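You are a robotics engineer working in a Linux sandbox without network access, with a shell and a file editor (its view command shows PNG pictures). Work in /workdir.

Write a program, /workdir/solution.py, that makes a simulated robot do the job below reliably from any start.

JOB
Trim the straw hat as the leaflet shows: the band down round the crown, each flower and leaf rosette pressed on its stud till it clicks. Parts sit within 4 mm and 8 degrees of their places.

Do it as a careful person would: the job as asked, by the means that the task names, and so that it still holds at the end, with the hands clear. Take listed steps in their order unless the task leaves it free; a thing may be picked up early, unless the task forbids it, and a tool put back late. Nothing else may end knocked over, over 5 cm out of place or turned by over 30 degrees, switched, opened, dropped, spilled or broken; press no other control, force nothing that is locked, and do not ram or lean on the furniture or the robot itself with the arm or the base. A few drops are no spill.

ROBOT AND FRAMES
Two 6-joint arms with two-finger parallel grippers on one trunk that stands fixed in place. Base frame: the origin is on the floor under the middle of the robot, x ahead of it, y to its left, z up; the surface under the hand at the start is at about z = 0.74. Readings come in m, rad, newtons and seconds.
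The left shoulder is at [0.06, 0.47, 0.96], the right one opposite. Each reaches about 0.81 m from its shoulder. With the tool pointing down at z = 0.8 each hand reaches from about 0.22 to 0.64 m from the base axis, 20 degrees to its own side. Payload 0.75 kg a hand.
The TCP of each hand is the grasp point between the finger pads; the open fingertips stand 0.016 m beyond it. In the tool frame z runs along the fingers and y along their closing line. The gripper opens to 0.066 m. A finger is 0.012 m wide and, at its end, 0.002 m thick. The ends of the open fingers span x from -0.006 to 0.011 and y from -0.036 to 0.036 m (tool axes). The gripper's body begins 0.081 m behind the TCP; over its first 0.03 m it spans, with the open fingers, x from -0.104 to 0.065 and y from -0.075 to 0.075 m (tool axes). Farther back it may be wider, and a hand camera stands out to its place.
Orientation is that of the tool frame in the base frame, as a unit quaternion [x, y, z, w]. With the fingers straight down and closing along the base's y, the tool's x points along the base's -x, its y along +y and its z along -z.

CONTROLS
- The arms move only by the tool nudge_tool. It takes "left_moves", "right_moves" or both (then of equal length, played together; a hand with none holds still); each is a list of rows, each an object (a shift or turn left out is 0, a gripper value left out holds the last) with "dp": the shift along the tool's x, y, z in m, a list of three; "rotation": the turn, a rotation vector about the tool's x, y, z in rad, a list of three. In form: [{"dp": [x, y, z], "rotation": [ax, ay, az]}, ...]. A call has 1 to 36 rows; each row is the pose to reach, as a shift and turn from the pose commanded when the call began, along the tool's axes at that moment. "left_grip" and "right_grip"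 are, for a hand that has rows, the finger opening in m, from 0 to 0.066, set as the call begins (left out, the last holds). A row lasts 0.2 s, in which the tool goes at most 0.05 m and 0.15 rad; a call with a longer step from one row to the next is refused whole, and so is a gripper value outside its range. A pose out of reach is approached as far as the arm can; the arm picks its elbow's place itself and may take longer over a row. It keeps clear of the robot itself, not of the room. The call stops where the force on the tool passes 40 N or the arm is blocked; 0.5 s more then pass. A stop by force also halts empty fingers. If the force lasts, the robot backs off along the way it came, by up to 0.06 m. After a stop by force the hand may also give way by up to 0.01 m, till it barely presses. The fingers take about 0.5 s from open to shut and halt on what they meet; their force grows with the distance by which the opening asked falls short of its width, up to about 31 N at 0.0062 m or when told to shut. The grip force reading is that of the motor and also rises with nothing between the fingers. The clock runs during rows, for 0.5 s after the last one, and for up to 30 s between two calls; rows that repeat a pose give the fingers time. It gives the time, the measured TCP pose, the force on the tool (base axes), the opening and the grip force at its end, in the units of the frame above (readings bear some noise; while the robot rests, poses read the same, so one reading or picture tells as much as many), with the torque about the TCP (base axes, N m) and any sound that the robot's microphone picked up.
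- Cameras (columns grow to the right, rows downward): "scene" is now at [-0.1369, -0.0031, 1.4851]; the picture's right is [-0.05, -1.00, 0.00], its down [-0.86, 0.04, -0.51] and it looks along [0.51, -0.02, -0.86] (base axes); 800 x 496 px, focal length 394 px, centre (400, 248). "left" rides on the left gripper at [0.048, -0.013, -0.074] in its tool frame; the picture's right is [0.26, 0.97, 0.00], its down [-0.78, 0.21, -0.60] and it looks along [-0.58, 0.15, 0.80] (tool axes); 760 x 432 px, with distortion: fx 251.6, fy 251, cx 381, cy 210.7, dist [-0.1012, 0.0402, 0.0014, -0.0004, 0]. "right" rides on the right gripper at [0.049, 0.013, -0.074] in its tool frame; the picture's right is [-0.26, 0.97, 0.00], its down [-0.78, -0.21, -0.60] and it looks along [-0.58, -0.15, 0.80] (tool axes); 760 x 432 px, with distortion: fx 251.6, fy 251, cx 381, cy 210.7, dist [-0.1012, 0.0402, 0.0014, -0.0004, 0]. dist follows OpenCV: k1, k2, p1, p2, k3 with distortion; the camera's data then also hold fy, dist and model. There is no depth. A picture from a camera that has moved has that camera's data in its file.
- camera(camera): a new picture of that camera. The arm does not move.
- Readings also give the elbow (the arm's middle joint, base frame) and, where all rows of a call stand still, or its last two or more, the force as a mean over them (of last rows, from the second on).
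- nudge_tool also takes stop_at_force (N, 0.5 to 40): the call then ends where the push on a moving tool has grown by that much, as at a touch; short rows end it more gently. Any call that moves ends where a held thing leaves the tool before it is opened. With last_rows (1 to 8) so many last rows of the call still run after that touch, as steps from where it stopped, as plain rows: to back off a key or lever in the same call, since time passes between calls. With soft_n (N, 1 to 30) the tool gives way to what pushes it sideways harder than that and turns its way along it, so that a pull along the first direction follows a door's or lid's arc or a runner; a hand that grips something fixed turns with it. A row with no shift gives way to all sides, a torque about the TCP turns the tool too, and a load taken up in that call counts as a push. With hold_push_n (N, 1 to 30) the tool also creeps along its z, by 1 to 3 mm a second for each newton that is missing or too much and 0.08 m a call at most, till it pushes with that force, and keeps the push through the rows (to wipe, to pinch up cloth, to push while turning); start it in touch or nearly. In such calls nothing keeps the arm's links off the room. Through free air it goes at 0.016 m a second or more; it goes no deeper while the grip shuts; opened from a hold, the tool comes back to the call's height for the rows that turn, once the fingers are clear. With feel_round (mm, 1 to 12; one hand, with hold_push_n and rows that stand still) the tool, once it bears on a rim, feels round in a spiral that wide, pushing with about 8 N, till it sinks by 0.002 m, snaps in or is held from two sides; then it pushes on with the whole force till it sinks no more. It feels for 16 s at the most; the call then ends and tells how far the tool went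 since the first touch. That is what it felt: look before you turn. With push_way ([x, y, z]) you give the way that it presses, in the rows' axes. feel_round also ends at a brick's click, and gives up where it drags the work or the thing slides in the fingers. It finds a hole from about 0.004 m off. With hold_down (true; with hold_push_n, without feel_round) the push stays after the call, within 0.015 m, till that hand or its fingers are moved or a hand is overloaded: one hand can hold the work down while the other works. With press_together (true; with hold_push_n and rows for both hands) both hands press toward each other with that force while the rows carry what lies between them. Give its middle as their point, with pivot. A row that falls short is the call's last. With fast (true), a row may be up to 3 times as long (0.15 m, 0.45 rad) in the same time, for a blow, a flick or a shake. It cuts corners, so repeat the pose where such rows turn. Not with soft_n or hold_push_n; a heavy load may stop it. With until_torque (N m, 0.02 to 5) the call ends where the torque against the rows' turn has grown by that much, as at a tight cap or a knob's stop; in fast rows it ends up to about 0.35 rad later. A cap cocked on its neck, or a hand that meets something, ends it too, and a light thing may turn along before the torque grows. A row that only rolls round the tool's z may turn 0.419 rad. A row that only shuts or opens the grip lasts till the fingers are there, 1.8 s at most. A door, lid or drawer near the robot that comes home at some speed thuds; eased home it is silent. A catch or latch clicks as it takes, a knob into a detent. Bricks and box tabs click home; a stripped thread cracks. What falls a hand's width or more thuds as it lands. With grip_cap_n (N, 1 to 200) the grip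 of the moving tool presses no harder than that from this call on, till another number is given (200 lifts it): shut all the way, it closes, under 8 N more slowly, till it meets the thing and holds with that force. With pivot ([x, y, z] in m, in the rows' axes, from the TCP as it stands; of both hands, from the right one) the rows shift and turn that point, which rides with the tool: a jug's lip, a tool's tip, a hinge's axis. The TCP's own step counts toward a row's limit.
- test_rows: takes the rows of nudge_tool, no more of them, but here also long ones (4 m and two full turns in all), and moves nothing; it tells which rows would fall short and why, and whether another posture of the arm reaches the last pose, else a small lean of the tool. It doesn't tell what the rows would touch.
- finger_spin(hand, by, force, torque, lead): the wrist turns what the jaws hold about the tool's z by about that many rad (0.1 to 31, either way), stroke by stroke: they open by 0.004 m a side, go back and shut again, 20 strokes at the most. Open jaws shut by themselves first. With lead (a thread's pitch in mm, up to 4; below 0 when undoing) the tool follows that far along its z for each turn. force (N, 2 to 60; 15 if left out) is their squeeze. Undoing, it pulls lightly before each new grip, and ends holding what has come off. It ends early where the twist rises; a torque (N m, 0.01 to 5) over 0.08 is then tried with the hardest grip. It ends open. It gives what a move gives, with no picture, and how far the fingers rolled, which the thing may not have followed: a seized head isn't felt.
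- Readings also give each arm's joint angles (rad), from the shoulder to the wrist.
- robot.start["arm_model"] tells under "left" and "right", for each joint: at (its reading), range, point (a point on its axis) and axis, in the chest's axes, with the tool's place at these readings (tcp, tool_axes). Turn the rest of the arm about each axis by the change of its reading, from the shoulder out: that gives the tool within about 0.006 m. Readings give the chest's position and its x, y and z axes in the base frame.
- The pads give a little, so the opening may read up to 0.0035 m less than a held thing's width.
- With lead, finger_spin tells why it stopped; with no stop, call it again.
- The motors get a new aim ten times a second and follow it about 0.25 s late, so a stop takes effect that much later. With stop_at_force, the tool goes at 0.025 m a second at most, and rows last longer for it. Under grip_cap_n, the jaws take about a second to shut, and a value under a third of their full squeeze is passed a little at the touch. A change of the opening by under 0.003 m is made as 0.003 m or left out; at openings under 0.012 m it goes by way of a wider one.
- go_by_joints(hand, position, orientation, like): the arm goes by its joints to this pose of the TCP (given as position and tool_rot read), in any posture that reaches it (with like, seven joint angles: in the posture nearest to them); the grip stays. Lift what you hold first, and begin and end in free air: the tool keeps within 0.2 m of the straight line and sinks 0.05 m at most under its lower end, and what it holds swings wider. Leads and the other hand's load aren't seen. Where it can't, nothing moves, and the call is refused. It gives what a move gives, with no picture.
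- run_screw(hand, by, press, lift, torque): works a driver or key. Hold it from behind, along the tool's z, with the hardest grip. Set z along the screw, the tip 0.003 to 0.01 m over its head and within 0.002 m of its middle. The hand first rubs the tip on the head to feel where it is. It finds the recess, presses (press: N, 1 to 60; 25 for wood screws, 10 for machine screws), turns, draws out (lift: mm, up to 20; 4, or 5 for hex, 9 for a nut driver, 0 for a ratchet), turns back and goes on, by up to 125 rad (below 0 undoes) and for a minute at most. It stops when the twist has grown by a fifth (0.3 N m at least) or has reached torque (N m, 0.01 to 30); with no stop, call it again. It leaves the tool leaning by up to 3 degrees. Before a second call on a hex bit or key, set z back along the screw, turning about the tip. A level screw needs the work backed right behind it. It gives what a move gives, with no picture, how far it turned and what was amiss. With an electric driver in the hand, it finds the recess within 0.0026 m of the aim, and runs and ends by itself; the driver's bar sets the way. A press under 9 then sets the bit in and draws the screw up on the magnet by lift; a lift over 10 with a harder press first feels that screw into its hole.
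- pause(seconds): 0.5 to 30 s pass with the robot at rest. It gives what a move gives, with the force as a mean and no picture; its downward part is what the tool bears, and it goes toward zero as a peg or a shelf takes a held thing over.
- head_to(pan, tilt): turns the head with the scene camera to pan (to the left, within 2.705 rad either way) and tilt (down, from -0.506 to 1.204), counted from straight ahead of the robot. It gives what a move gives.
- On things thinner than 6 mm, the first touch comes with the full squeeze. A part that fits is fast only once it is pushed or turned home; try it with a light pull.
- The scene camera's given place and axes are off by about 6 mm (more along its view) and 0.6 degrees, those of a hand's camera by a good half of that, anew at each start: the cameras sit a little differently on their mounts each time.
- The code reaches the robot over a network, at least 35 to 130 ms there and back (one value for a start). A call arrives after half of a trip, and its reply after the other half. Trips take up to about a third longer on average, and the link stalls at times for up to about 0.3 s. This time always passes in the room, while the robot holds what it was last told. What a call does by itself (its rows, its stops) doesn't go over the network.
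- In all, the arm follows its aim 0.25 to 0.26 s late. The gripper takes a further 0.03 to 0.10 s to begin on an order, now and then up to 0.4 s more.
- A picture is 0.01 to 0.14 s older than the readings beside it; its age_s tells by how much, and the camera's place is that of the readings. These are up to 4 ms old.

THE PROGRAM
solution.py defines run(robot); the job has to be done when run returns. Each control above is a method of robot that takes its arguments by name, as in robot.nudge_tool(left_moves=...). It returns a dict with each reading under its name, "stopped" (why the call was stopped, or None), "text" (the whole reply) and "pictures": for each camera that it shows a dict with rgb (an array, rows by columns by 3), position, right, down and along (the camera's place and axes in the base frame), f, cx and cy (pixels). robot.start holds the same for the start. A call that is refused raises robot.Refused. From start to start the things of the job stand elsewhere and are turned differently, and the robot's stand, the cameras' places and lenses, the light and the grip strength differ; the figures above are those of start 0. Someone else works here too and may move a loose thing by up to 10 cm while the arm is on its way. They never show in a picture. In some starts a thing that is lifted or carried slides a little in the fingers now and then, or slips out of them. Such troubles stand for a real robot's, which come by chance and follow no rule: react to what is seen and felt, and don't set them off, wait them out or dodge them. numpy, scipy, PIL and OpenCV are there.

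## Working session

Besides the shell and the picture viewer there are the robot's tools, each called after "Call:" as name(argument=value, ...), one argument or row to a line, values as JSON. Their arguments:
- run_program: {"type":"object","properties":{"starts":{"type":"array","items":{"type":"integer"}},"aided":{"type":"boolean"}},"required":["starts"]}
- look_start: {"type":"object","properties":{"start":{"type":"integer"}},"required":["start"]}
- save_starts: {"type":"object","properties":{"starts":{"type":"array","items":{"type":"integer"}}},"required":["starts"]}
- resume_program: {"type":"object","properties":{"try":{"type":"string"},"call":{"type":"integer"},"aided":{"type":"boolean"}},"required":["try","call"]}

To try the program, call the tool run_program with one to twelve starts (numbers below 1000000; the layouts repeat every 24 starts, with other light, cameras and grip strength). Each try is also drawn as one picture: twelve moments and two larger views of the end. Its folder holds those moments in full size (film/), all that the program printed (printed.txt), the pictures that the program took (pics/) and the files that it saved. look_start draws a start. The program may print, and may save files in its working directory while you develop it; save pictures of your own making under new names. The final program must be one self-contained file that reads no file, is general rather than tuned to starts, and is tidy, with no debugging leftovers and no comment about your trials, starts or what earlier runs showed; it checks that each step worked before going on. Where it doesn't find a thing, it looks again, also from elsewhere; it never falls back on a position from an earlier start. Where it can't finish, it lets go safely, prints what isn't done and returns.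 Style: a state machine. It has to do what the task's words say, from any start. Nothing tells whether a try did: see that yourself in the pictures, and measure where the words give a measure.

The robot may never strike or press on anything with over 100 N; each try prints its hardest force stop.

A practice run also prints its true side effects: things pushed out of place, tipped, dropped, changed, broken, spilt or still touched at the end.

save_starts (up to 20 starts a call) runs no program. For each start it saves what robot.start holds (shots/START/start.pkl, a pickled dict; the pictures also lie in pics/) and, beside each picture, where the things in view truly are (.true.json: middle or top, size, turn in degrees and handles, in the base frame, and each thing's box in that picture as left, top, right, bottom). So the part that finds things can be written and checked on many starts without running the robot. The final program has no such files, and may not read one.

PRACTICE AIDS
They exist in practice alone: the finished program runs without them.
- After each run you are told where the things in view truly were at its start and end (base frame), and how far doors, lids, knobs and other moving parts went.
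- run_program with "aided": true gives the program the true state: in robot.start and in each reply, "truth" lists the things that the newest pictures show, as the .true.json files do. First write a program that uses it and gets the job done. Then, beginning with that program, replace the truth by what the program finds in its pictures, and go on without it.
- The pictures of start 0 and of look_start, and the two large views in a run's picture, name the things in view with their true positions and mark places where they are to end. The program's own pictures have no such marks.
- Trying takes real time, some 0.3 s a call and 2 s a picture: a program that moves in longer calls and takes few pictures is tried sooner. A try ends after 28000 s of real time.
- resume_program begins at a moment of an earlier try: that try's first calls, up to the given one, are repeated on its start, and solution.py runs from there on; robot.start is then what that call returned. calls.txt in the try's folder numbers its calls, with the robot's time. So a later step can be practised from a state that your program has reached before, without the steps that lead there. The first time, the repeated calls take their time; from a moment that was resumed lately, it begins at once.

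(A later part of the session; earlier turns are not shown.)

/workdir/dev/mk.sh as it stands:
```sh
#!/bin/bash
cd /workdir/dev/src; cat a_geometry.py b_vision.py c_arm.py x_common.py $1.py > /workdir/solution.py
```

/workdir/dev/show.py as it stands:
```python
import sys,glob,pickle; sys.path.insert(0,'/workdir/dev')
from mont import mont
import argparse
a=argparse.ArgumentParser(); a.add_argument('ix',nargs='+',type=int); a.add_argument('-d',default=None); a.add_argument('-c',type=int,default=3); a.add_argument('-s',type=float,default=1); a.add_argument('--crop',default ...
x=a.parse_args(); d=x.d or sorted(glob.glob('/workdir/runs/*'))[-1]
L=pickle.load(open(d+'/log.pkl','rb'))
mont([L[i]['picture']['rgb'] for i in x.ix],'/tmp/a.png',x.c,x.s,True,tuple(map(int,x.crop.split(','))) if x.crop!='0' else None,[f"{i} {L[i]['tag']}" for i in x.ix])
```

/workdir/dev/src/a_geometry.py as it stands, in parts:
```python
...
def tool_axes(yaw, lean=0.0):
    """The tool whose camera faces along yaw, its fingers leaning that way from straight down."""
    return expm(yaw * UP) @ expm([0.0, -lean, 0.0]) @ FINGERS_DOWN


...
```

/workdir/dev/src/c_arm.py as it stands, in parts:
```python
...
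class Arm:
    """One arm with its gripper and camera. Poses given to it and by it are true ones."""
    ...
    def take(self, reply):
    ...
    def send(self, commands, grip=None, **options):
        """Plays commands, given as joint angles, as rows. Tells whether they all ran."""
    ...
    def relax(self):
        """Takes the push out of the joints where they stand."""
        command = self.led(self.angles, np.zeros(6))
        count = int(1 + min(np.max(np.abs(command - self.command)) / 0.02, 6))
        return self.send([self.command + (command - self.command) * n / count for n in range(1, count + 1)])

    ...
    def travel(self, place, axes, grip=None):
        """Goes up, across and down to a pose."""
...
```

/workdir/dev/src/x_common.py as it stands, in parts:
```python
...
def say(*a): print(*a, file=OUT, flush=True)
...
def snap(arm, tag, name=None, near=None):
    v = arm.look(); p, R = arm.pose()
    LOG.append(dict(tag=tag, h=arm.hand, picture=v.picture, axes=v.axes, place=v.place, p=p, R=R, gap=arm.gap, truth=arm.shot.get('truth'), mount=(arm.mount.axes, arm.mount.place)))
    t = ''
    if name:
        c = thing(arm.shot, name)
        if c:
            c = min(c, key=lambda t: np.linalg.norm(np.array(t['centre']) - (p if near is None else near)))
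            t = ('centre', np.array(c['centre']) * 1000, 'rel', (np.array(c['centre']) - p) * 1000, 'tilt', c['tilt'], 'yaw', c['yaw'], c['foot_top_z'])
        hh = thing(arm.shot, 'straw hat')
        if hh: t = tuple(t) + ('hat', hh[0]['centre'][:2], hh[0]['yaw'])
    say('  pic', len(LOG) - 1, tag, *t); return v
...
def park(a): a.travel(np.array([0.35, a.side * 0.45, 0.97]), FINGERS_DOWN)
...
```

```bash
cd /workdir/runs/012_start8; head -n 75 out.txt | cut -c1-200; grep -E "RESULT|^off|push \[|aim" out.txt | cut -c1-170
```

```text
mount True [0.96 1.   1.01]
mount True [0.92 1.   1.01]
hatfit [-8.69  7.58  0.35] [-2.03 -1.79 -4.02] [3, 4]
hatfit [0.3  2.07 0.83] [0.36 0.24 0.32] [1, 2, 3]
hatfit [ 0.8   0.11 -0.22] [-0.04  0.05  0.  ] [1, 2]
hatfit [0.45 0.29 0.77] [-0.05  0.27  0.03] [0, 1]
hatfit [-0.57 -0.22  0.07] [ 0.05 -0.   -0.01] [-1, 0, 1, 2, 3]
hatfit [ 0.19 -0.23  0.01] [-0.09  0.02  0.02] [3, 4]
[ 0.85 -0.24 -0.6  -3.52 -1.15  6.13] [-8.91  5.02 -0.28 -0.42  0.17 -0.24]
K 0 [170.36 197.21 135.78] [-0.28  0.29 -0.28]
K 1 [11.52 23.73 51.65] [-1.22  1.23 -1.21]
K 2 [ 56.01  67.44 -12.64] [-0.6   0.68 -0.76]
K 3 [-52.36   9.76  -1.54] [-0.16  0.38 -0.44]
K 4 [79.48 -8.04 22.69] [-0.35  0.34 -0.47]
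K 5 [ 0.01 -0.82 -2.55] [-0.26  0.3  -0.29]
===== red hat rose [ 0.31 -0.25  0.76]
t=125 hover [-0.2 -0.  39.9] z [21.5 -8.8] F [0.2 0.  1.2] gap 0.0601 0.0   
settle 0.0009934535290578945
  pic 0 hover centre [ 314. -249.  758.] rel [  1.36  -0.04 -38.88] tilt 0 yaw 70.0 [0.74, 0.776] hat [0.415, -0.028] -94.0
t=132 down [1.3 0.8 0.6] z [22.  -8.6] F [-1.4 -0.7  1.6] gap 0.0601 0.0   
settle 0.0005058683735427697
t=135 down [ 0.1  0.  -0.5] z [21.6 -8.7] F [-0.3  0.8 -0.1] gap 0.0601 0.0   
  pic 1 down centre [ 314. -249.  758.] rel [ 0.45 -0.38 -3.45] tilt 0 yaw 70.0 [0.74, 0.776] hat [0.415, -0.028] -94.0
t=137 grip [ 0.1 -1.1 -0.7] z [21.6 -8.8] F [0.6 1.6 1.4] gap 0.0407 32.9   
t=140 lift [ 0.8  1.5 70.7] z [22.  -8.8] F [ 1.4  0.1 -2.9] gap 0.0407 32.8   
  pic 2 lift centre [ 315. -249.  830.] rel [ 0.96 -1.88 -2.96] tilt 1 yaw 70.0 [0.811, 0.848] hat [0.415, -0.028] -94.0
foot [ 8.39  0.   20.96] [ 8.4  -0.39 20.39] 37
angles [ 69.4   39.05  86.92 -26.94  52.71  86.68]
  pic 3 over centre [295. -19. 786.] rel [-0.49 -1.77 -3.2 ] tilt 0 yaw 88.0 [0.768, 0.805] hat [0.415, -0.028] -94.0
off (0, 0) stud [-0.22  0.31  4.4 ] foot moved [ 0.03  0.02 -0.02]
   18 [-0.2  1.5 19.9]
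   14 [-0.8 -1.4 12.6]
   aim False [-1.   0.1 10.5] dt 9.600000000000023
       [-0.9  1.7 10.1] push -0.8 [-0.3  0.5  3.1]
       [-0.4  1.   9.4] push 0.4 [0.3 0.6 2.6]
       [-0.3 -2.   6.1] push -0.8 [ 0.1 -1.7  1.5]
       [-0.  -0.2  6.1] push -0.1 [-0.6  0.3  2. ]
       [ 0.2 -0.1  5.5] push -0.2 [-3.8 -4.2  5.9]
       [1.4 1.9 5.5] push 0.5 [-2.  -4.9  7.1]
       [2.2 2.2 5.5] push 1.6 [-1.4 -2.4  6.8]
       [3.2 3.3 5.4] push 2.4 [-0.8  0.1  5.8]
       [3.2 3.6 4.6] push 2.6 [-1.7 -6.   8.4]
       [3.7 3.6 4.6] push 3.5 [-3.2 -4.4  9.5]
RESULT red hat rose (0, 0) h 4.6
  pic 4 over centre [294. -18. 785.] rel [-0.81 -1.3  -3.  ] tilt 5 yaw 88.0 [0.765, 0.805] hat [0.413, -0.033] -97.0
off (1.5, 0) stud None foot moved [-1.26 -0.05 -0.76]
   18 [ 0.2  0.8 18.7]
   14 [ 0.5  0.2 15.2]
   aim True [ 0.2  0.4 12.1] dt 8.099999999999994
       [ 0.2 -0.  11.9] push -0.1 [ 1.2 -1.1 -0.6]
       [ 0.3 -1.1 10.5] push -0.8 [-0.1 -2.5  0.7]
       [ 0.3 -1.2 10.1] push -0.0 [-1.  -1.2  0.7]
       [ 0.2 -0.8  9.1] push 0.7 [0.8 2.3 0.2]
       [-0.3 -1.3  7.9] push 1.0 [-0.3 -2.6  1.2]
       [-0.5 -1.1  7. ] push 1.2 [-2.2 -3.5  5. ]
       [-0.4 -1.   6.6] push 1.9 [-1.6 -4.2  3.4]
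       [-0.4 -0.4  5.9] push 2.5 [-1.3 -4.3  4.1]
       [1.1 0.8 5.2] push 2.9 [-1.2 -3.9  6.1]
RESULT red hat rose (1.5, 0) h 5.2
  pic 5 over centre [294. -20. 788.] rel [-1.54 -1.71 -2.93] tilt 5 yaw 88.0 [0.767, 0.808] hat [0.414, -0.034] -97.0
off (-1.5, 0) stud None foot moved [-3.05  0.4   1.31]
   18 [ 1.   2.4 20.3]
   14 [-0.7 -1.3 14.5]
   aim False [-0.3  1.4 13.2] dt 10.199999999999989
       [ 0.3  1.7 13. ] push -0.4 [-0.6 -0.9 -0.3]
       [ 0.4  2.1 12.7] push 0.6 [ 0.4  0.2 -0.3]
       [ 0.2  2.  12.5] push 1.7 [-0.4 -0.9 -0.2]
       [0.3 0.  9.6] push 0.4 [-0.9 -0.5  0. ]
       [0.1 0.6 8.7] push 0.9 [-0.9 -1.3  0. ]
       [0.2 0.6 6.5] push -0.1 [-1.4 -2.6  0.1]
       [0.2 1.  5.9] push 0.5 [-1.8 -2.   1.3]
       [0.2 1.2 4.9] push 0.9 [-1.8 -2.9  3.5]
       [0.6 1.6 4.7] push 1.9 [-0.5 -2.3  3.3]
       [1.1 1.9 4.5] push 2.6 [-3.3 -4.   6.6]
       [1.5 2.4 4.5] push 3.6 [-2.2 -3.6  7.4]
off (0, 0) stud [-0.22  0.31  4.4 ] foot moved [ 0.03  0.02 -0.02]
   aim False [-1.   0.1 10.5] dt 9.600000000000023
RESULT red hat rose (0, 0) h 4.6
off (1.5, 0) stud None foot moved [-1.26 -0.05 -0.76]
   aim True [ 0.2  0.4 12.1] dt 8.099999999999994
RESULT red hat rose (1.5, 0) h 5.2
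off (-1.5, 0) stud None foot moved [-3.05  0.4   1.31]
   aim False [-0.3  1.4 13.2] dt 10.199999999999989
RESULT red hat rose (-1.5, 0) h 4.5
off (0, 1.5) stud None foot moved [-2.64  0.23  0.52]
   aim True [ 0.4  1.1 13.5] dt 4.399999999999977
RESULT red hat rose (0, 1.5) h 4.7
off (0, -1.5) stud None foot moved [-3.68  0.51  1.77]
   aim True [ 0.4  1.1 14.2] dt 3.5
RESULT red hat rose (0, -1.5) h 4.8
off (2.5, 0) stud None foot moved [-3.58  0.46  1.65]
   aim True [ 0.4  1.5 15.1] dt 1.1000000000000227
RESULT red hat rose (2.5, 0) h 4.4
off (-2.5, 0) stud None foot moved [-2.94  0.47  0.83]
   aim True [-0.   0.6 12.1] dt 7.699999999999989
RESULT red hat rose (-2.5, 0) h 4.6
off (0, 2.5) stud None foot moved [-3.27  0.44  1.02]
   aim True [ 0.4  0.9 12.7] dt 1.1000000000000227
RESULT red hat rose (0, 2.5) h 4.7
off (0, -2.5) stud None foot moved [-3.09  0.28  0.53]
   aim False [ 0.4  1.  12.1] dt 9.399999999999977
RESULT red hat rose (0, -2.5) h 5.5
off (0, 0) stud None foot moved [-3.85  0.56  1.54]
   aim False [ 0.  -0.4 11.6] dt 8.699999999999989
RESULT red hat rose (0, 0) h 4.7
   push [2.4 4.9 4.6] 6.4 [-2.7 -5.1 16.8] 0.0403 []
   push [2.7 4.8 4.6] 8.8 [-2.9 -2.2 22.2] 0.0403 []
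   push [2.8 4.7 4.5] 11.5 [-1.1 -2.9 24.3] 0.0403 []
   push [3.  4.6 4.5] 14.0 [-0.8 -1.2 29. ] 0.0403 []
   push [3.1 4.4 4.6] 16.7 [ 0.   1.9 35.4] 0.0403 []
   push [3.2 4.6 4.5] 19.3 [ 2.   4.5 36. ] 0.0403 []
   push [2.2 5.  4.5] 4.1 [-0.6  0.5 -1.2] 0.0403 []
   push [2.3 4.8 4.5] 6.7 [-0.2  2.   5.1] 0.0403 []
   push [2.4 4.8 4.5] 9.2 [1.7 3.8 7.7] 0.0403 []
   push [2.5 4.8 4.4] 11.7 [ 1.4  2.7 12.9] 0.0403 []
   push [2.8 4.8 4.5] 14.9 [ 2.7  7.  16.1] 0.0403 []
   push [2.8 4.5 4.6] 17.8 [ 4.3  7.5 20.2] 0.0403 []
off (0, 0) stud [-1.55  1.64  4.4 ] foot moved [-0.05 -0.02  0.09]
   aim False [ 0.7 -1.2 13.2] dt 11.100000000000023
RESULT white blossom (0, 0) h 4.3
off (1.5, 0) stud [-1.71 -1.63  4.4 ] foot moved [ 0.07 -0.07  0.14]
   aim True [ 0.   0.3 12. ] dt 3.5
RESULT white blossom (1.5, 0) h 4.3
off (-1.5, 0) stud [-0.01 -1.03  4.4 ] foot moved [-0.07 -0.11  0.27]
   aim False [-0.2  1.4 12.5] dt 10.899999999999977
RESULT white blossom (-1.5, 0) h 3.9
off (0, 1.5) stud [-3.5  -3.73  4.4 ] foot moved [ 0.08 -0.07  0.34]
   aim True [ 0.4  0.3 12.4] dt 6.199999999999932
RESULT white blossom (0, 1.5) h 4.0
off (0, -1.5) stud [-1.19 -0.12  4.4 ] foot moved [ 0.07 -0.13  0.37]
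   aim False [-0.   1.2 12.6] dt 12.299999999999955
RESULT white blossom (0, -1.5) h 3.7
off (2.5, 0) stud [ 1.22 -2.12  4.4 ] foot moved [-0.71 -0.13  1.25]
   aim False [ 1.  -0.3 14.2] dt 9.099999999999909
RESULT white blossom (2.5, 0) h 3.6
off (-2.5, 0) stud [2.1  1.54 4.4 ] foot moved [-0.94 -0.18  1.52]
   aim False [ 0.9  3.4 14.3] dt 10.399999999999977
RESULT white blossom (-2.5, 0) h 9.6
off (0, 2.5) stud [-0.2  0.1  4.4] foot moved [-0.94 -0.17  1.59]
   aim True [ 0.4  0.6 13. ] dt 9.5
RESULT white blossom (0, 2.5) h 3.3
off (0, -2.5) stud [1.26 2.35 4.4 ] foot moved [-1.14 -0.15  1.86]
   aim False [ 0.8 -0.2 13.9] dt 10.600000000000023
RESULT white blossom (0, -2.5) h 9.8
off (0, 0) stud [ 0.09 -0.02  4.4 ] foot moved [-1.29 -0.09  2.13]
   aim False [ 0.8  1.9 12.8] dt 11.200000000000045
RESULT white blossom (0, 0) h 2.9
   push [4.6 1.8 3. ] 5.9 [-4.  -3.9 18.4] 0.0349 []
   push [4.6 1.7 2.9] 8.8 [-0.9 -0.3 20.5] 0.0349 []
   push [4.9 1.5 2.8] 11.4 [-0.3 -1.  26.6] 0.0349 []
   push [4.7 1.4 2.8] 14.1 [ 2.9  0.7 27.1] 0.0349 []
   push [4.8 1.  2.4] 16.6 [ 4.8  3.6 26.5] 0.0349 []
   push [4.8 0.7 2.1] 19.2 [ 6.5  6.  33.9] 0.0349 []
   push [4.7 0.3 2. ] 21.8 [ 6.8  7.9 32.6] 0.0346 []
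   push [4.6 0.2 1.7] 24.4 [ 7.8 10.4 35.7] 0.0346 []
   push [ 1.6 -0.9 -0.8] 4.3 [-1.9 -0.4  4.8] 0.0338 []
   push [ 1.8 -0.9 -0.8] 7.0 [1.1 2.  4.6] 0.0338 []
   push [ 1.5 -1.  -0.9] 9.6 [2.2 0.9 9. ] 0.0338 []
   push [ 2.  -1.5 -0.8] 12.0 [ 1.2  2.8 14.6] 0.0338 []
off (0, 0) stud [-0.75  0.78  4.4 ] foot moved [ 0.04  0.04 -0.11]
   aim False [ 0.4  0.6 12.6] dt 10.300000000000068
RESULT leaf rosette (0, 0) h 5.3
off (1.5, 0) stud [0.23 0.48 4.4 ] foot moved [0.15 0.09 0.05]
   aim False [-0.8 -1.2 12.2] dt 9.699999999999932
RESULT leaf rosette (1.5, 0) h 9.2
off (-1.5, 0) stud [-0.98 -0.37  4.4 ] foot moved [ 0.19  0.32 -0.14]
   aim False [ 0.5 -0.4 12.8] dt 9.700000000000045
RESULT leaf rosette (-1.5, 0) h 5.2
off (0, 1.5) stud [-1.06 -0.66  4.4 ] foot moved [0.27 0.35 0.07]
   aim False [ 0.6  0.4 12.5] dt 9.900000000000091
RESULT leaf rosette (0, 1.5) h 8.6
off (0, -1.5) stud [-1.05 -0.52  4.4 ] foot moved [0.35 0.32 0.23]
   aim False [ 1.5  0.4 12.3] dt 9.5
RESULT leaf rosette (0, -1.5) h 10.5
off (2.5, 0) stud [0.25 0.07 4.4 ] foot moved [0.46 0.22 0.46]
   aim True [ 0.7  0.4 12.9] dt 9.0
RESULT leaf rosette (2.5, 0) h 4.8
off (-2.5, 0) stud [-0.37  1.41  4.4 ] foot moved [0.57 0.38 0.47]
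   aim False [ 0.6  0.7 11.5] dt 9.799999999999955
RESULT leaf rosette (-2.5, 0) h 4.7
off (0, 2.5) stud [-0.07 -0.12  4.4 ] foot moved [0.59 0.42 0.54]
   aim True [ 0.2  0.1 12.1] dt 7.900000000000091
RESULT leaf rosette (0, 2.5) h 10.3
off (0, -2.5) stud [-0.13 -0.03  4.4 ] foot moved [0.65 0.55 0.59]
   aim True [ 1.1  0.8 14.3] dt 4.5
RESULT leaf rosette (0, -2.5) h 4.5
off (0, 0) stud [1.27 0.79 4.4 ] foot moved [0.72 0.4  0.88]
   aim True [ 1.2  0.4 14. ] dt 3.8999999999998636
RESULT leaf rosette (0, 0) h 4.6
   push [-0.9  0.6  3.5] 4.1 [-2.8 -1.8 10.5] 0.0392 [': snap\nstops so far: 2, the hardest at 44 N']
```

```bash
cd /workdir; ls runs/012_start8; grep -n -i -c heard runs/012_start8/calls.txt; sed -n '60,64p' runs/012_start8/calls.txt | cut -c1-250; grep -E "pic" runs/012_start8/out.txt | cut -c1-150 | sed -n '13,32p'; python dev/show.py 4 12 13 14 15 27 28 29 30 31 45 47 -c 4 --crop 200,0,560,300
```

```text
calls.txt
film
film.png
log.pkl
out.txt
pics
printed.txt
solution.py
trace.npy
0
60 101.9 s nudge_tool
61 104.1 s nudge_tool
62 104.9 s nudge_tool
63 107.2 s nudge_tool
64 109.5 s nudge_tool
  pic 12 over centre [292. -19. 786.] rel [-2.33 -1.45 -3.  ] tilt 5 yaw 89.0 [0.766, 0.806] hat [0.411, -0.042] -101.0
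  pic 13 in centre [294. -16. 763.] rel [-2.33 -1.75 -3.24] tilt 0 yaw 92.0 [0.745, 0.782] hat [0.412, -0.039] -101.0
  pic 14 pushed centre [295. -16. 763.] rel [-1.81 -1.55 -3.25] tilt 0 yaw 93.0 [0.745, 0.782] hat [0.412, -0.038] -101.0
  pic 15 away centre [295. -14. 763.] rel [ -4.77  -6.7  -80.86] tilt 0 yaw 92.0 [0.745, 0.782] hat [0.413, -0.037] -101.0
  pic 16 hover centre [ 607. -301.  751.] rel [ -0.41   0.34 -45.72] tilt 0 yaw -121.0 [0.74, 0.762] hat [0.413, -0.037] -101.0
  pic 17 down centre [ 607. -301.  751.] rel [  0.72   0.57 -11.81] tilt 0 yaw -121.0 [0.74, 0.762] hat [0.413, -0.037] -101.0
  pic 18 lift centre [ 605. -301.  820.] rel [ -0.08  -0.26 -11.4 ] tilt 0 yaw -122.0 [0.809, 0.832] hat [0.413, -0.037] -101.0
  pic 19 over centre [ 332. -129.  777.] rel [ -1.32  -1.67 -12.24] tilt 0 yaw -147.0 [0.766, 0.789] hat [0.413, -0.037] -101.0
  pic 20 over centre [ 332. -126.  778.] rel [ -1.11  -1.09 -11.23] tilt 0 yaw -147.0 [0.766, 0.789] hat [0.411, -0.039] -101.0
  pic 21 over centre [ 330. -128.  780.] rel [ -0.95  -1.5  -11.33] tilt 1 yaw -148.0 [0.768, 0.791] hat [0.411, -0.04] -101.0
  pic 22 over centre [ 330. -131.  777.] rel [ -0.83  -1.07 -11.69] tilt 0 yaw -148.0 [0.766, 0.789] hat [0.408, -0.043] -101.0
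  pic 23 over centre [ 325. -135.  778.] rel [ -1.74  -1.76 -11.07] tilt 1 yaw -148.0 [0.767, 0.789] hat [0.407, -0.044] -102.0
  pic 24 over centre [ 325. -134.  779.] rel [ -1.51  -1.83 -10.7 ] tilt 0 yaw -147.0 [0.767, 0.79] hat [0.407, -0.045] -101.0
  pic 25 over centre [ 327. -134.  781.] rel [ -1.64  -1.36 -11.2 ] tilt 1 yaw -147.0 [0.77, 0.793] hat [0.409, -0.043] -101.0
  pic 26 over centre [ 329. -133.  781.] rel [ -1.97  -1.45 -10.92] tilt 1 yaw -148.0 [0.77, 0.793] hat [0.409, -0.043] -101.0
  pic 27 over centre [ 329. -133.  781.] rel [ -1.42  -1.23 -10.76] tilt 1 yaw -148.0 [0.77, 0.793] hat [0.41, -0.041] -101.0
  pic 28 over centre [ 329. -133.  779.] rel [ -1.62  -1.88 -10.6 ] tilt 1 yaw -148.0 [0.768, 0.791] hat [0.41, -0.041] -101.0
  pic 29 in centre [ 333. -130.  756.] rel [ -1.74  -2.11 -10.61] tilt 2 yaw -142.0 [0.744, 0.769] hat [0.411, -0.04] -101.0
  pic 30 pushed centre [ 331. -133.  756.] rel [-1.55 -1.6  -6.91] tilt 1 yaw -143.0 [0.745, 0.768] hat [0.41, -0.041] -101.0
  pic 31 away centre [ 332. -132.  756.] rel [ -2.03  -2.37 -77.96] tilt 0 yaw -143.0 [0.745, 0.768] hat [0.41, -0.042] -101.0Traceback (most recent call last):
    typemode, rawmode, color_modes = _fromarray_typemap[typekey]
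                                     ~~~~~~~~~~~~~~~~~~^^^^^^^^^
KeyError: ((1, 1, 3), '<f4')

The above exception was the direct cause of the following exception:

Traceback (most recent call last):
  File "/workdir/dev/show.py", line 7, in <module>
    mont([L[i]['picture']['rgb'] for i in x.ix],'/tmp/a.png',x.c,x.s,True,tuple(map(int,x.crop.split(','))) if x.crop!='0' else None,[f"{i} {L[i]['tag']}" for i in x.ix])
    ~~~~^^^^^^^^^^^^^^^^^^^^^^^^^^^^^^^^^^^^^^^^^^^^^^^^^^^^^^^^^^^^^^^^^^^^^^^^^^^^^^^^^^^^^^^^^^^^^^^^^^^^^^^^^^^^^^^^^^^^^^^^^^^^^^^^^^^^^^^^^^^^^^^^^^^^^^^^^^^^^^^^^^
  File "/workdir/dev/mont.py", line 6, in mont
    im=Image.open(f).convert('RGB') if isinstance(f,str) else Image.fromarray(f)
                                                              ~~~~~~~~~~~~~~~^^^
TypeError: Cannot handle this data type: (1, 1, 3), <f4
```

View /tmp/a.png

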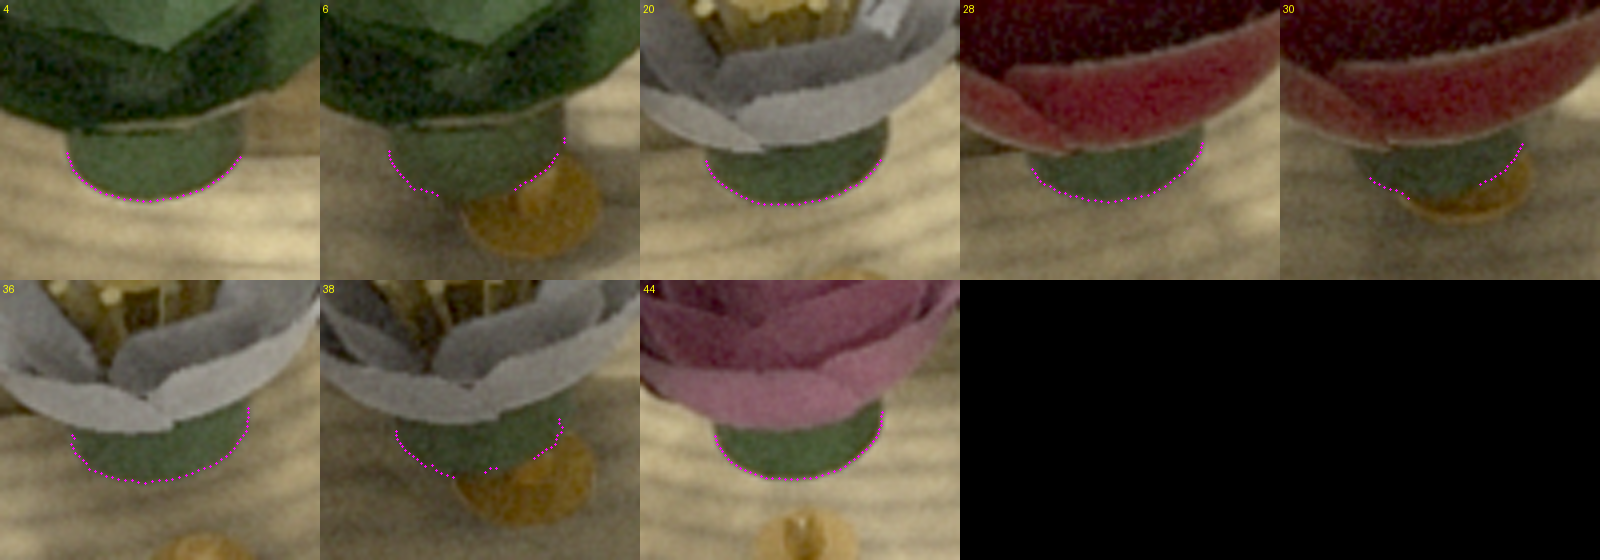

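```bash
cd /workdir; sed -i "s/else Image.fromarray(f)/else Image.fromarray(f.clip(0,255).astype('uint8'))/" dev/mont.py; sed -i "s/picture=v.picture, axes/picture=dict(v.picture, rgb=v.rgb.round().clip(0, 255).astype(np.uint8)), axes/" dev/src/x_common.py; python dev/show.py 4 12 13 15 28 29 30 31 44 45 46 47 -c 4 --crop 200,0,560,300
```

```text
(no output)
```

View /tmp/a.png

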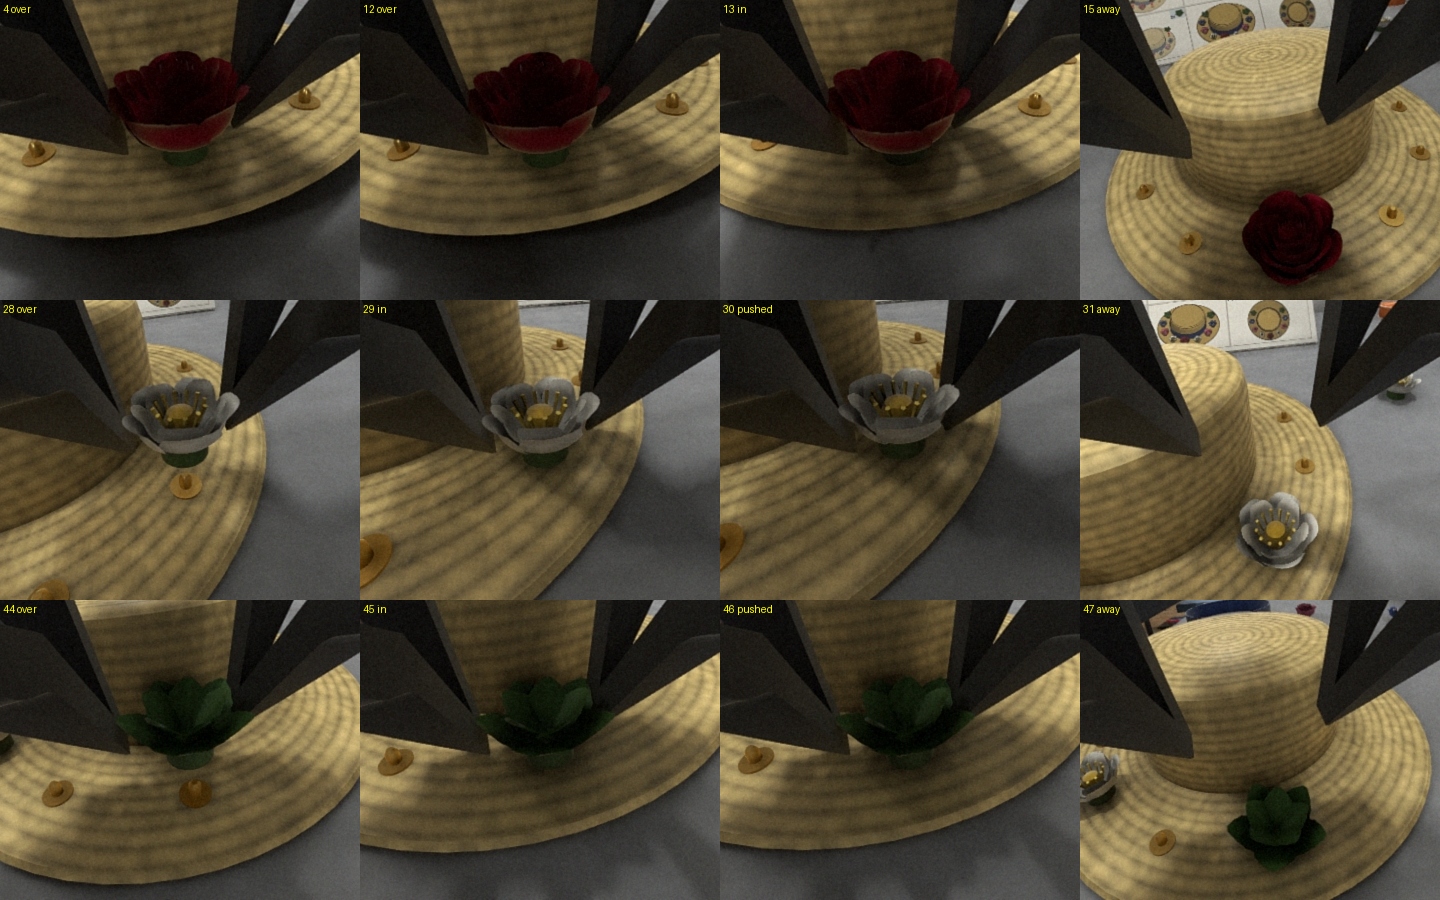

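```bash
cd /workdir; python - <<'E'
import numpy as np
np.set_printoptions(precision=2,suppress=True,linewidth=200)
T=np.load('runs/012_start8/trace.npy'); T=T[T[:,0]<0]
q,c,sag=np.degrees(T[:,2:8]),np.degrees(T[:,8:14]),np.degrees(T[:,23:29])
t=T[:,1]
def show(a,b):
    for i in np.flatnonzero((t>a)&(t<b)): print('%.1f'%t[i],'dc',(c[i]-c[i-1])[1:5],'dq',(q[i]-q[i-1])[:5],'lead',(c[i]+sag[i]-q[i])[1:5])
show(150,185); print(); show(1000,1040)
E
```

```text
150.1 dc [ 0.18 -0.46 -0.09 -0.37] dq [ 0.01  0.79 -0.91 -0.12  0.24] lead [ 0.08  0.36 -0.06 -0.47]
154.9 dc [ 1.5   0.   -0.05 -0.41] dq [-0.    0.6   0.53 -0.16 -1.32] lead [ 0.99 -0.17  0.05  0.43]
158.2 dc [ 0.65  0.   -0.35 -0.25] dq [ 0.03  0.86  0.   -0.27  0.01] lead [ 0.77 -0.18 -0.03  0.17]
159.6 dc [ 0.    0.   -0.33 -0.47] dq [ 0.    0.3  -0.14  0.06 -0.02] lead [ 0.47 -0.05 -0.42 -0.28]
160.8 dc [ 0.    0.   -0.32 -0.3 ] dq [-0.02  0.04 -0.1  -0.52 -0.12] lead [ 0.43  0.05 -0.22 -0.46]
162.1 dc [ 0.    0.    0.64 -0.11] dq [ 0.01  0.03 -0.03  0.57 -0.18] lead [ 0.4   0.08 -0.16 -0.39]
163.3 dc [ 0.    0.   -0.62  0.51] dq [ 0.03 -0.    0.03 -0.59  0.01] lead [ 0.4   0.05 -0.18  0.1 ]
164.3 dc [0.   0.   0.52 0.05] dq [-0.01 -0.01 -0.02  0.51  0.01] lead [ 0.41  0.07 -0.18  0.14]
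165.6 dc [ 0.    0.   -0.57  0.  ] dq [-0.    0.03 -0.11 -0.46  0.47] lead [ 0.37  0.17 -0.3  -0.33]
166.8 dc [ 0.    0.    0.61 -0.23] dq [ 0.   -0.01  0.02 -0.01 -0.11] lead [ 0.38  0.15  0.32 -0.44]
167.8 dc [ 0.    0.    0.17 -0.15] dq [-0.01 -0.   -0.    0.57 -0.23] lead [ 0.38  0.15 -0.09 -0.36]
169.4 dc [0.31 0.   0.   0.  ] dq [-0.    0.05 -0.01 -0.03 -0.45] lead [ 0.65  0.16 -0.06  0.08]
171.1 dc [0.18 0.   0.   0.  ] dq [-0.04 -0.01  0.23 -0.26 -0.22] lead [ 0.84 -0.06  0.2   0.3 ]
172.7 dc [0.18 0.   0.   0.  ] dq [-0.13  0.37 -0.    0.16  0.32] lead [ 0.65 -0.06  0.05 -0.02]
174.4 dc [ 0.18  0.   -0.64 -0.43] dq [ 0.18  0.08  0.   -0.68 -0.33] lead [ 0.75 -0.07  0.09 -0.12]
176.0 dc [ 0.18  0.   -0.69 -0.33] dq [ 0.02  0.19 -0.21 -0.04  0.17] lead [ 0.75  0.14 -0.56 -0.62]
177.7 dc [ 0.18  0.   -0.09 -0.16] dq [ 0.01  0.07 -0.07 -0.45 -0.49] lead [ 0.85  0.21 -0.2  -0.29]
179.3 dc [ 0.18  0.   -0.41 -0.16] dq [-0.01  0.02  0.03 -0.32 -0.15] lead [ 1.01  0.18 -0.29 -0.3 ]
181.0 dc [ 0.18  0.   -0.32 -0.16] dq [ 0.02  0.05  0.06 -0.54 -0.39] lead [ 1.15  0.12 -0.07 -0.07]
182.6 dc [ 0.18  0.   -0.54 -0.38] dq [ 0.13  0.16 -0.01 -0.47 -0.04] lead [ 1.17  0.13 -0.14 -0.41]
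184.2 dc [ 0.18  0.   -0.47 -0.16] dq [ 0.03  0.04 -0.01 -0.29  0.03] lead [ 1.31  0.14 -0.32 -0.6 ]

1001.3 dc [0.18 0.   0.   0.  ] dq [0.   0.05 0.01 0.05 0.01] lead [ 0.97 -0.24  0.04  0.14]
1002.9 dc [0.18 0.   0.   0.  ] dq [ 0.17  0.19 -0.01  0.04  0.08] lead [ 0.96 -0.23 -0.    0.06]
1004.5 dc [ 0.18  0.    0.31 -0.37] dq [-0.05  0.33 -0.07  0.22 -0.13] lead [ 0.82 -0.17  0.09 -0.18]
1006.2 dc [ 0.18  0.    0.22 -0.16] dq [ 0.    0.05 -0.08  0.03  0.03] lead [ 0.95 -0.09  0.28 -0.37]
1007.8 dc [ 0.18  0.    0.07 -0.16] dq [-0.01  0.07 -0.06  0.19 -0.04] lead [ 1.05 -0.04  0.17 -0.5 ]
1009.5 dc [ 0.18  0.    0.15 -0.16] dq [-0.09  0.07 -0.02  0.31 -0.04] lead [ 1.16 -0.02 -0.   -0.62]
1011.1 dc [ 0.18  0.    0.31 -0.16] dq [-0.1   0.04  0.    0.39 -0.02] lead [ 1.3  -0.02 -0.08 -0.76]
1012.8 dc [ 0.18  0.    0.39 -0.16] dq [-0.06  0.05 -0.02  0.31 -0.22] lead [ 1.44 -0.    0.   -0.7 ]
1014.8 dc [-5.39  0.05 -1.83  3.48] dq [ 0.1  -3.    0.27 -1.52  2.85] lead [-0.96 -0.21 -0.32 -0.06]
1016.5 dc [ 1.63  0.09  0.46 -0.98] dq [ 0.1   0.22 -0.   -0.02 -0.71] lead [ 0.46 -0.12  0.17 -0.34]
1021.2 dc [ 1.32  0.    0.84 -1.  ] dq [ 0.11  0.97  0.04  0.88 -0.94] lead [ 0.81 -0.16  0.12 -0.4 ]
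1023.9 dc [ 0.48  0.   -0.91 -0.51] dq [-0.01  0.66 -0.03 -0.43 -0.94] lead [ 0.62 -0.14 -0.35  0.03]
1025.0 dc [0.   0.   0.55 0.41] dq [-0.    0.02  0.01 -0.    0.16] lead [ 0.6  -0.15  0.2   0.28]
1026.0 dc [ 0.    0.    0.13 -0.51] dq [ 0.    0.03 -0.01  0.39 -0.31] lead [ 0.58 -0.14 -0.06  0.08]
1027.2 dc [ 0.    0.   -0.64  0.61] dq [ 0.    0.01 -0.04 -0.66  0.54] lead [ 0.57 -0.1  -0.03  0.14]
1028.5 dc [ 0.    0.    0.57 -0.58] dq [ 0.04  0.   -0.02  0.31 -0.01] lead [ 0.57 -0.08  0.23 -0.43]
1029.7 dc [ 0.    0.    0.   -0.24] dq [-0.02  0.    0.    0.01 -0.05] lead [ 0.56 -0.08  0.23 -0.62]
1031.0 dc [ 0.    0.    0.   -0.19] dq [ 0.01  0.11 -0.14 -0.01 -0.57] lead [ 0.46  0.06  0.24 -0.23]
1032.4 dc [ 0.    0.   -0.53  0.83] dq [-0.01 -0.03  0.03 -0.02  0.19] lead [ 0.48  0.03 -0.28  0.41]
1033.6 dc [0.   0.   0.   0.27] dq [-0.02  0.01 -0.01 -0.39  0.73] lead [ 0.47  0.03  0.11 -0.06]
1035.2 dc [0.18 0.   0.   0.  ] dq [ 0.02 -0.01  0.02 -0.08  0.03] lead [ 0.65  0.01  0.19 -0.09]
1036.9 dc [0.18 0.   0.   0.  ] dq [-0.    0.03 -0.    0.   -0.05] lead [ 0.8   0.01  0.19 -0.04]
1038.5 dc [0.18 0.   0.   0.  ] dq [-0.01  0.18 -0.02  0.03 -0.01] lead [ 0.8   0.03  0.17 -0.03]
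```

```bash
cd /workdir; cat > dev/src/x5.py <<'E'
def go(robot):
    a = Arm(robot, 'right'); park(a)
    p = np.array([0.33, -0.13, 0.87]); a.travel(p, tool_axes(0.0, 0.42)); say(np.degrees(a.angles)); a.relax()
    c0 = a.command.copy(); q0 = a.angles.copy()
    def series(tag, cmds, j, rows=1):
        o = []
        for c in cmds: a.send([c] * rows); o.append(np.degrees(a.angles - q0))
        o = np.array(o); say(tag, 'others ptp', np.ptp(o, axis=0)); say('  c', np.degrees(np.array(cmds)[:, j] - c0[j])); say('  q', o[:, j])
    series('noop', [c0] * 12, 4)
    for j, st in ((4, 0.08), (3, 0.08), (1, 0.1), (2, 0.1), (0, 0.05)):
        seq = np.r_[np.arange(1, 21), np.arange(19, -9, -1), np.arange(-7, 1)]
        series(f'joint {j}', [c0 + np.eye(6)[j] * np.radians(st * n) for n in seq], j)
    o = []
    for i in range(8): a.take(robot.pause(seconds=1.0)); o.append(np.degrees(a.angles - q0))
    say('pause', np.array(o))
E
dev/mk.sh x5
```

```text
(no output)
```

Call:
run_program(
  starts=[8],
  aided=true,
)

```text
start 8: the program ran to its end; ended at 269 s after 306 calls; force stops 0; side effects: none; picture: runs/013_start8/film.png
truly, at the start (base frame, m): straw hat middle [0.415, -0.028, 0.778], turned -94.0 degrees; blue hat band middle [0.332, 0.304, 0.756], turned -74.0 degrees; leaf rosette middle [0.297, -0.388, 0.752], turned -118.0 degrees; blue anemone middle [0.388, -0.429, 0.751], turned -165.0 degrees; pink hat rose middle [0.49, 0.271, 0.756], turned -113.0 degrees; white blossom middle [0.607, -0.301, 0.751], turned -121.0 degrees; red hat rose middle [0.314, -0.249, 0.758], turned 70.0 degrees; white blossom middle [0.468, -0.274, 0.751], turned -28.0 degrees; pink hat rose middle [0.374, -0.327, 0.756], turned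 38.0 degrees; blue anemone middle [0.648, 0.23, 0.751], turned -128.0 degrees; leaf rosette middle [0.5, -0.376, 0.752], turned 106.0 degrees
truly, at the end (base frame, m): straw hat middle [0.415, -0.028, 0.778], turned -94.0 degrees; blue hat band middle [0.332, 0.304, 0.756], turned -74.0 degrees; leaf rosette middle [0.297, -0.388, 0.752], turned -118.0 degrees; blue anemone middle [0.388, -0.429, 0.751], turned -165.0 degrees; pink hat rose middle [0.49, 0.271, 0.756], turned -113.0 degrees; white blossom middle [0.607, -0.301, 0.751], turned -121.0 degrees; red hat rose middle [0.314, -0.249, 0.758], turned 70.0 degrees; white blossom middle [0.468, -0.274, 0.751], turned -28.0 degrees; pink hat rose middle [0.374, -0.327, 0.756], turned 38.0 degrees; blue anemone middle [0.648, 0.23, 0.751], turned -128.0 degrees; leaflet middle [0.755, -0.039, 0.873], turned -92.0 degrees
```

```bash
cd /workdir; cat runs/013_start8/out.txt | tr -s ' ' | tr -d '\n' | sed 's/\]/]\n/g'
```

```text
[ 61.02 17.2 108.68 -29.88 46.11 80.67]
noop others ptp [0.03 0.06 0.1 0.02 0.13 0.03]
 c [0. 0. 0. 0. 0. 0. 0. 0. 0. 0. 0. 0.]
 q [ 0. -0. 0. 0.05 0.05 0.08 0.12 0.12 0.12 0.12 0.12 0.13]
joint 4 others ptp [0.18 0.14 0.26 0.53 1.73 0.72]
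 c [ 0.08 0.16 0.24 0.32 0.4 0.48 0.56 0.64 0.72 0.8 0.88 0.96 1.04 1.12 1.2 1.28 1.36 1.44 1.52 1.6 1.52 1.44 1.36 1.28 1.2 1.12 1.04 0.96 0.88 0.8 0.72 0.64 0.56 0.48 0.4 0.32 0.24 0.16 0.08 0. -0.08 -0.16 -0.24 -0.32 -0.4 -0.48 -0.56 -0.64 -0.56 -0.48 -0.4 -0.32 -0.24 -0.16 -0.08 0. ]
 q [ 0.13 0.13 0.13 0.11 0.08 0.08 0.32 0.33 0.33 0.33 0.92 0.88 0.87 0.88 0.88 0.95 1.24 1.27 1.29 1.26 1.27 1.27 1.27 1.27 1.27 1.35 1.42 1.42 0.84 0.85 0.85 0.89 0.92 0.91 0.21 0.22 0.23 0.35 0.47 0.48 0.48 -0.19 -0.2 -0.19 -0.19 -0.2 -0.31 -0.31 -0.31 -0.31 -0.31 -0.31 -0.31 -0.31 0.03 -0. ]
joint 3 others ptp [0.2 0.14 0.22 1.97 0.21 0.75]
 c [ 0.08 0.16 0.24 0.32 0.4 0.48 0.56 0.64 0.72 0.8 0.88 0.96 1.04 1.12 1.2 1.28 1.36 1.44 1.52 1.6 1.52 1.44 1.36 1.28 1.2 1.12 1.04 0.96 0.88 0.8 0.72 0.64 0.56 0.48 0.4 0.32 0.24 0.16 0.08 0. -0.08 -0.16 -0.24 -0.32 -0.4 -0.48 -0.56 -0.64 -0.56 -0.48 -0.4 -0.32 -0.24 -0.16 -0.08 0. ]
 q [-0.32 -0.26 -0.27 -0.27 0.21 0.45 0.45 0.45 0.45 0.45 0.46 0.48 0.48 0.48 1.23 1.31 1.31 1.31 1.3 1.29 1.43 1.44 1.45 1.45 1.46 1.11 1.05 1.05 1.05 1.05 1.04 1.04 0.69 0.69 0.65 0.65 0.65 0.65 0.22 0.22 0.21 0.21 0.21 0.21 0.21 -0.14 -0.29 -0.41 -0.41 -0.47 -0.47 -0.52 -0.51 -0.46 -0.46 -0.47]
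joint 1 others ptp [0.19 1.82 0.33 0.57 0.76 0.83]
 c [ 0.1 0.2 0.3 0.4 0.5 0.6 0.7 0.8 0.9 1. 1.1 1.2 1.3 1.4 1.5 1.6 1.7 1.8 1.9 2. 1.9 1.8 1.7 1.6 1.5 1.4 1.3 1.2 1.1 1. 0.9 0.8 0.7 0.6 0.5 0.4 0.3 0.2 0.1 0. -0.1 -0.2 -0.3 -0.4 -0.5 -0.6 -0.7 -0.8 -0.7 -0.6 -0.5 -0.4 -0.3 -0.2 -0.1 0. ]
 q [-0.29 -0.28 -0.27 -0.29 -0.28 -0.27 0.1 0.1 0.1 0.1 0.39 0.5 0.67 0.7 0.83 0.85 1. 1. 1.28 1.49 1.5 1.5 1.5 1.5 1.52 1.53 1.5 1.51 1.48 1.48 1.45 1.45 1.42 1.4 1.34 1.31 1.01 0.96 0.82 0.65 0.63 0.41 0.41 0.29 0.22 0.14 0.04 -0.1 -0.11 -0.15 -0.16 -0.18 -0.21 -0.18 -0.19 -0.19]
joint 2 others ptp [0.14 0.11 2.07 0.6 0.71 0.95]
 c [ 0.1 0.2 0.3 0.4 0.5 0.6 0.7 0.8 0.9 1. 1.1 1.2 1.3 1.4 1.5 1.6 1.7 1.8 1.9 2. 1.9 1.8 1.7 1.6 1.5 1.4 1.3 1.2 1.1 1. 0.9 0.8 0.7 0.6 0.5 0.4 0.3 0.2 0.1 0. -0.1 -0.2 -0.3 -0.4 -0.5 -0.6 -0.7 -0.8 -0.7 -0.6 -0.5 -0.4 -0.3 -0.2 -0.1 0. ]
 q [ 0. 0.02 0.02 0.13 0.41 0.63 0.76 0.81 0.84 0.9 0.94 1.04 1.05 1.23 1.23 1.25 1.26 1.66 1.67 1.85 1.86 1.87 1.87 1.87 1.86 1.75 1.38 1.36 1.38 1.34 1.31 1.17 1.06 1.03 0.95 0.73 0.4 0.19 0.13 0.11 0.14 0.14 0.1 0.09 -0.07 -0.13 -0.17 -0.18 -0.19 -0.19 -0.17 -0.18 -0.17 -0.18 -0.18 -0.18]
joint 0 others ptp [1.03 0.08 0.37 0.28 0.75 0.61]
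 c [ 0.05 0.1 0.15 0.2 0.25 0.3 0.35 0.4 0.45 0.5 0.55 0.6 0.65 0.7 0.75 0.8 0.85 0.9 0.95 1. 0.95 0.9 0.85 0.8 0.75 0.7 0.65 0.6 0.55 0.5 0.45 0.4 0.35 0.3 0.25 0.2 0.15 0.1 0.05 0. -0.05 -0.1 -0.15 -0.2 -0.25 -0.3 -0.35 -0.4 -0.35 -0.3 -0.25 -0.2 -0.15 -0.1 -0.05 0. ]
 q [ 0.01 0.02 0.08 0.12 0.11 0.11 0.12 0.21 0.22 0.21 0.21 0.24 0.34 0.42 0.47 0.54 0.55 0.66 0.66 0.68 0.65 0.66 0.67 0.67 0.65 0.65 0.57 0.59 0.58 0.59 0.6 0.61 0.54 0.52 0.51 0.34 0.3 0.29 0.29 0.23 0.18 0.04 -0.01 -0.06 -0.07 -0.26 -0.33 -0.34 -0.33 -0.33 -0.33 -0.34 -0.34 -0.35 -0.35 -0.35]
pause [[-0.33 -0.29 -0.02 0.09 -0.11 -0.33]
 [-0.29 -0.28 -0.02 0.08 -0.11 -0.31]
 [-0.3 -0.28 0.02 0.12 -0.17 -0.32]
 [-0.29 -0.29 0.04 0.13 -0.16 -0.31]
 [-0.28 -0.32 0.1 0.12 -0.19 -0.3 ]
 [-0.28 -0.32 0.11 0.12 -0.18 -0.3 ]
 [-0.27 -0.32 0.12 0.13 -0.19 -0.3 ]
 [-0.25 -0.31 0.13 0.11 -0.2 -0.33]
]
```

```bash
cd /workdir; cat > dev/src/x5.py <<'E'
def go(robot):
    a = Arm(robot, 'right'); park(a)
    p = np.array([0.33, -0.13, 0.87]); a.travel(p, tool_axes(0.0, 0.42)); say(np.degrees(a.angles)); a.relax()
    c0 = a.command.copy(); q0 = a.angles.copy()
    for tag, d, n, rest in (('j2 slow', [0, -3, 0, 0, 0, 0], 15, 1), ('j2 fast', [0, -3, 0, 0, 0, 0], 2, 1), ('wrist slow', [0, 0, 0, 2, 2, 2], 10, 1), ('wrist fast', [0, 0, 0, 2, 2, 2], 1, 1), ('all', [1.5, -3, 2, 2, 2, 2], 6, 1), ('all rest', [1.5, -3, 2, 2, 2, 2], 6, 10)):
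        d = np.radians(d); A, B = [], []
        for i in range(10):
            a.send([c0 + d * (k + 1) / n for k in range(n)] + [c0 + d] * rest); B.append(np.degrees(a.angles - q0 - d))
            a.send([c0 + d * (1 - (k + 1) / n) for k in range(n)] + [c0] * rest); A.append(np.degrees(a.angles - q0))
        say(tag); say(' out', np.mean(B, 0), np.std(B, 0)); say(' back', np.mean(A, 0), np.std(A, 0)); say(' j5', np.array(A)[:, 4], np.array(B)[:, 4])
    o = []
    for i in range(40): a.send([c0] * 2); o.append(np.degrees(a.angles - q0))
    say('noop', np.array(o).T)
    o = []
    for i in range(40): a.send([c0 + 1e-5 * (i % 2)] * 2); o.append(np.degrees(a.angles - q0))
    say('tiny', np.array(o).T)
E
dev/mk.sh x5
```

```text
(no output)
```

Call:
run_program(
  starts=[8],
  aided=true,
)

```text
start 8: the program ran to its end; ended at 391 s after 206 calls; force stops 0; side effects: none; picture: runs/014_start8/film.png
truly, at the start (base frame, m): straw hat middle [0.415, -0.028, 0.778], turned -94.0 degrees; blue hat band middle [0.332, 0.304, 0.756], turned -74.0 degrees; leaf rosette middle [0.297, -0.388, 0.752], turned -118.0 degrees; blue anemone middle [0.388, -0.429, 0.751], turned -165.0 degrees; pink hat rose middle [0.49, 0.271, 0.756], turned -113.0 degrees; white blossom middle [0.607, -0.301, 0.751], turned -121.0 degrees; red hat rose middle [0.314, -0.249, 0.758], turned 70.0 degrees; white blossom middle [0.468, -0.274, 0.751], turned -28.0 degrees; pink hat rose middle [0.374, -0.327, 0.756], turned 38.0 degrees; blue anemone middle [0.648, 0.23, 0.751], turned -128.0 degrees; leaf rosette middle [0.5, -0.376, 0.752], turned 106.0 degrees
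truly, at the end (base frame, m): straw hat middle [0.415, -0.028, 0.778], turned -94.0 degrees; blue hat band middle [0.332, 0.304, 0.756], turned -74.0 degrees; leaf rosette middle [0.297, -0.388, 0.752], turned -118.0 degrees; blue anemone middle [0.388, -0.429, 0.751], turned -165.0 degrees; pink hat rose middle [0.49, 0.271, 0.756], turned -113.0 degrees; white blossom middle [0.607, -0.301, 0.751], turned -121.0 degrees; red hat rose middle [0.314, -0.249, 0.758], turned 70.0 degrees; white blossom middle [0.468, -0.274, 0.751], turned -28.0 degrees; pink hat rose middle [0.374, -0.327, 0.756], turned 38.0 degrees; blue anemone middle [0.648, 0.23, 0.751], turned -128.0 degrees; leaflet middle [0.755, -0.039, 0.873], turned -92.0 degrees
```

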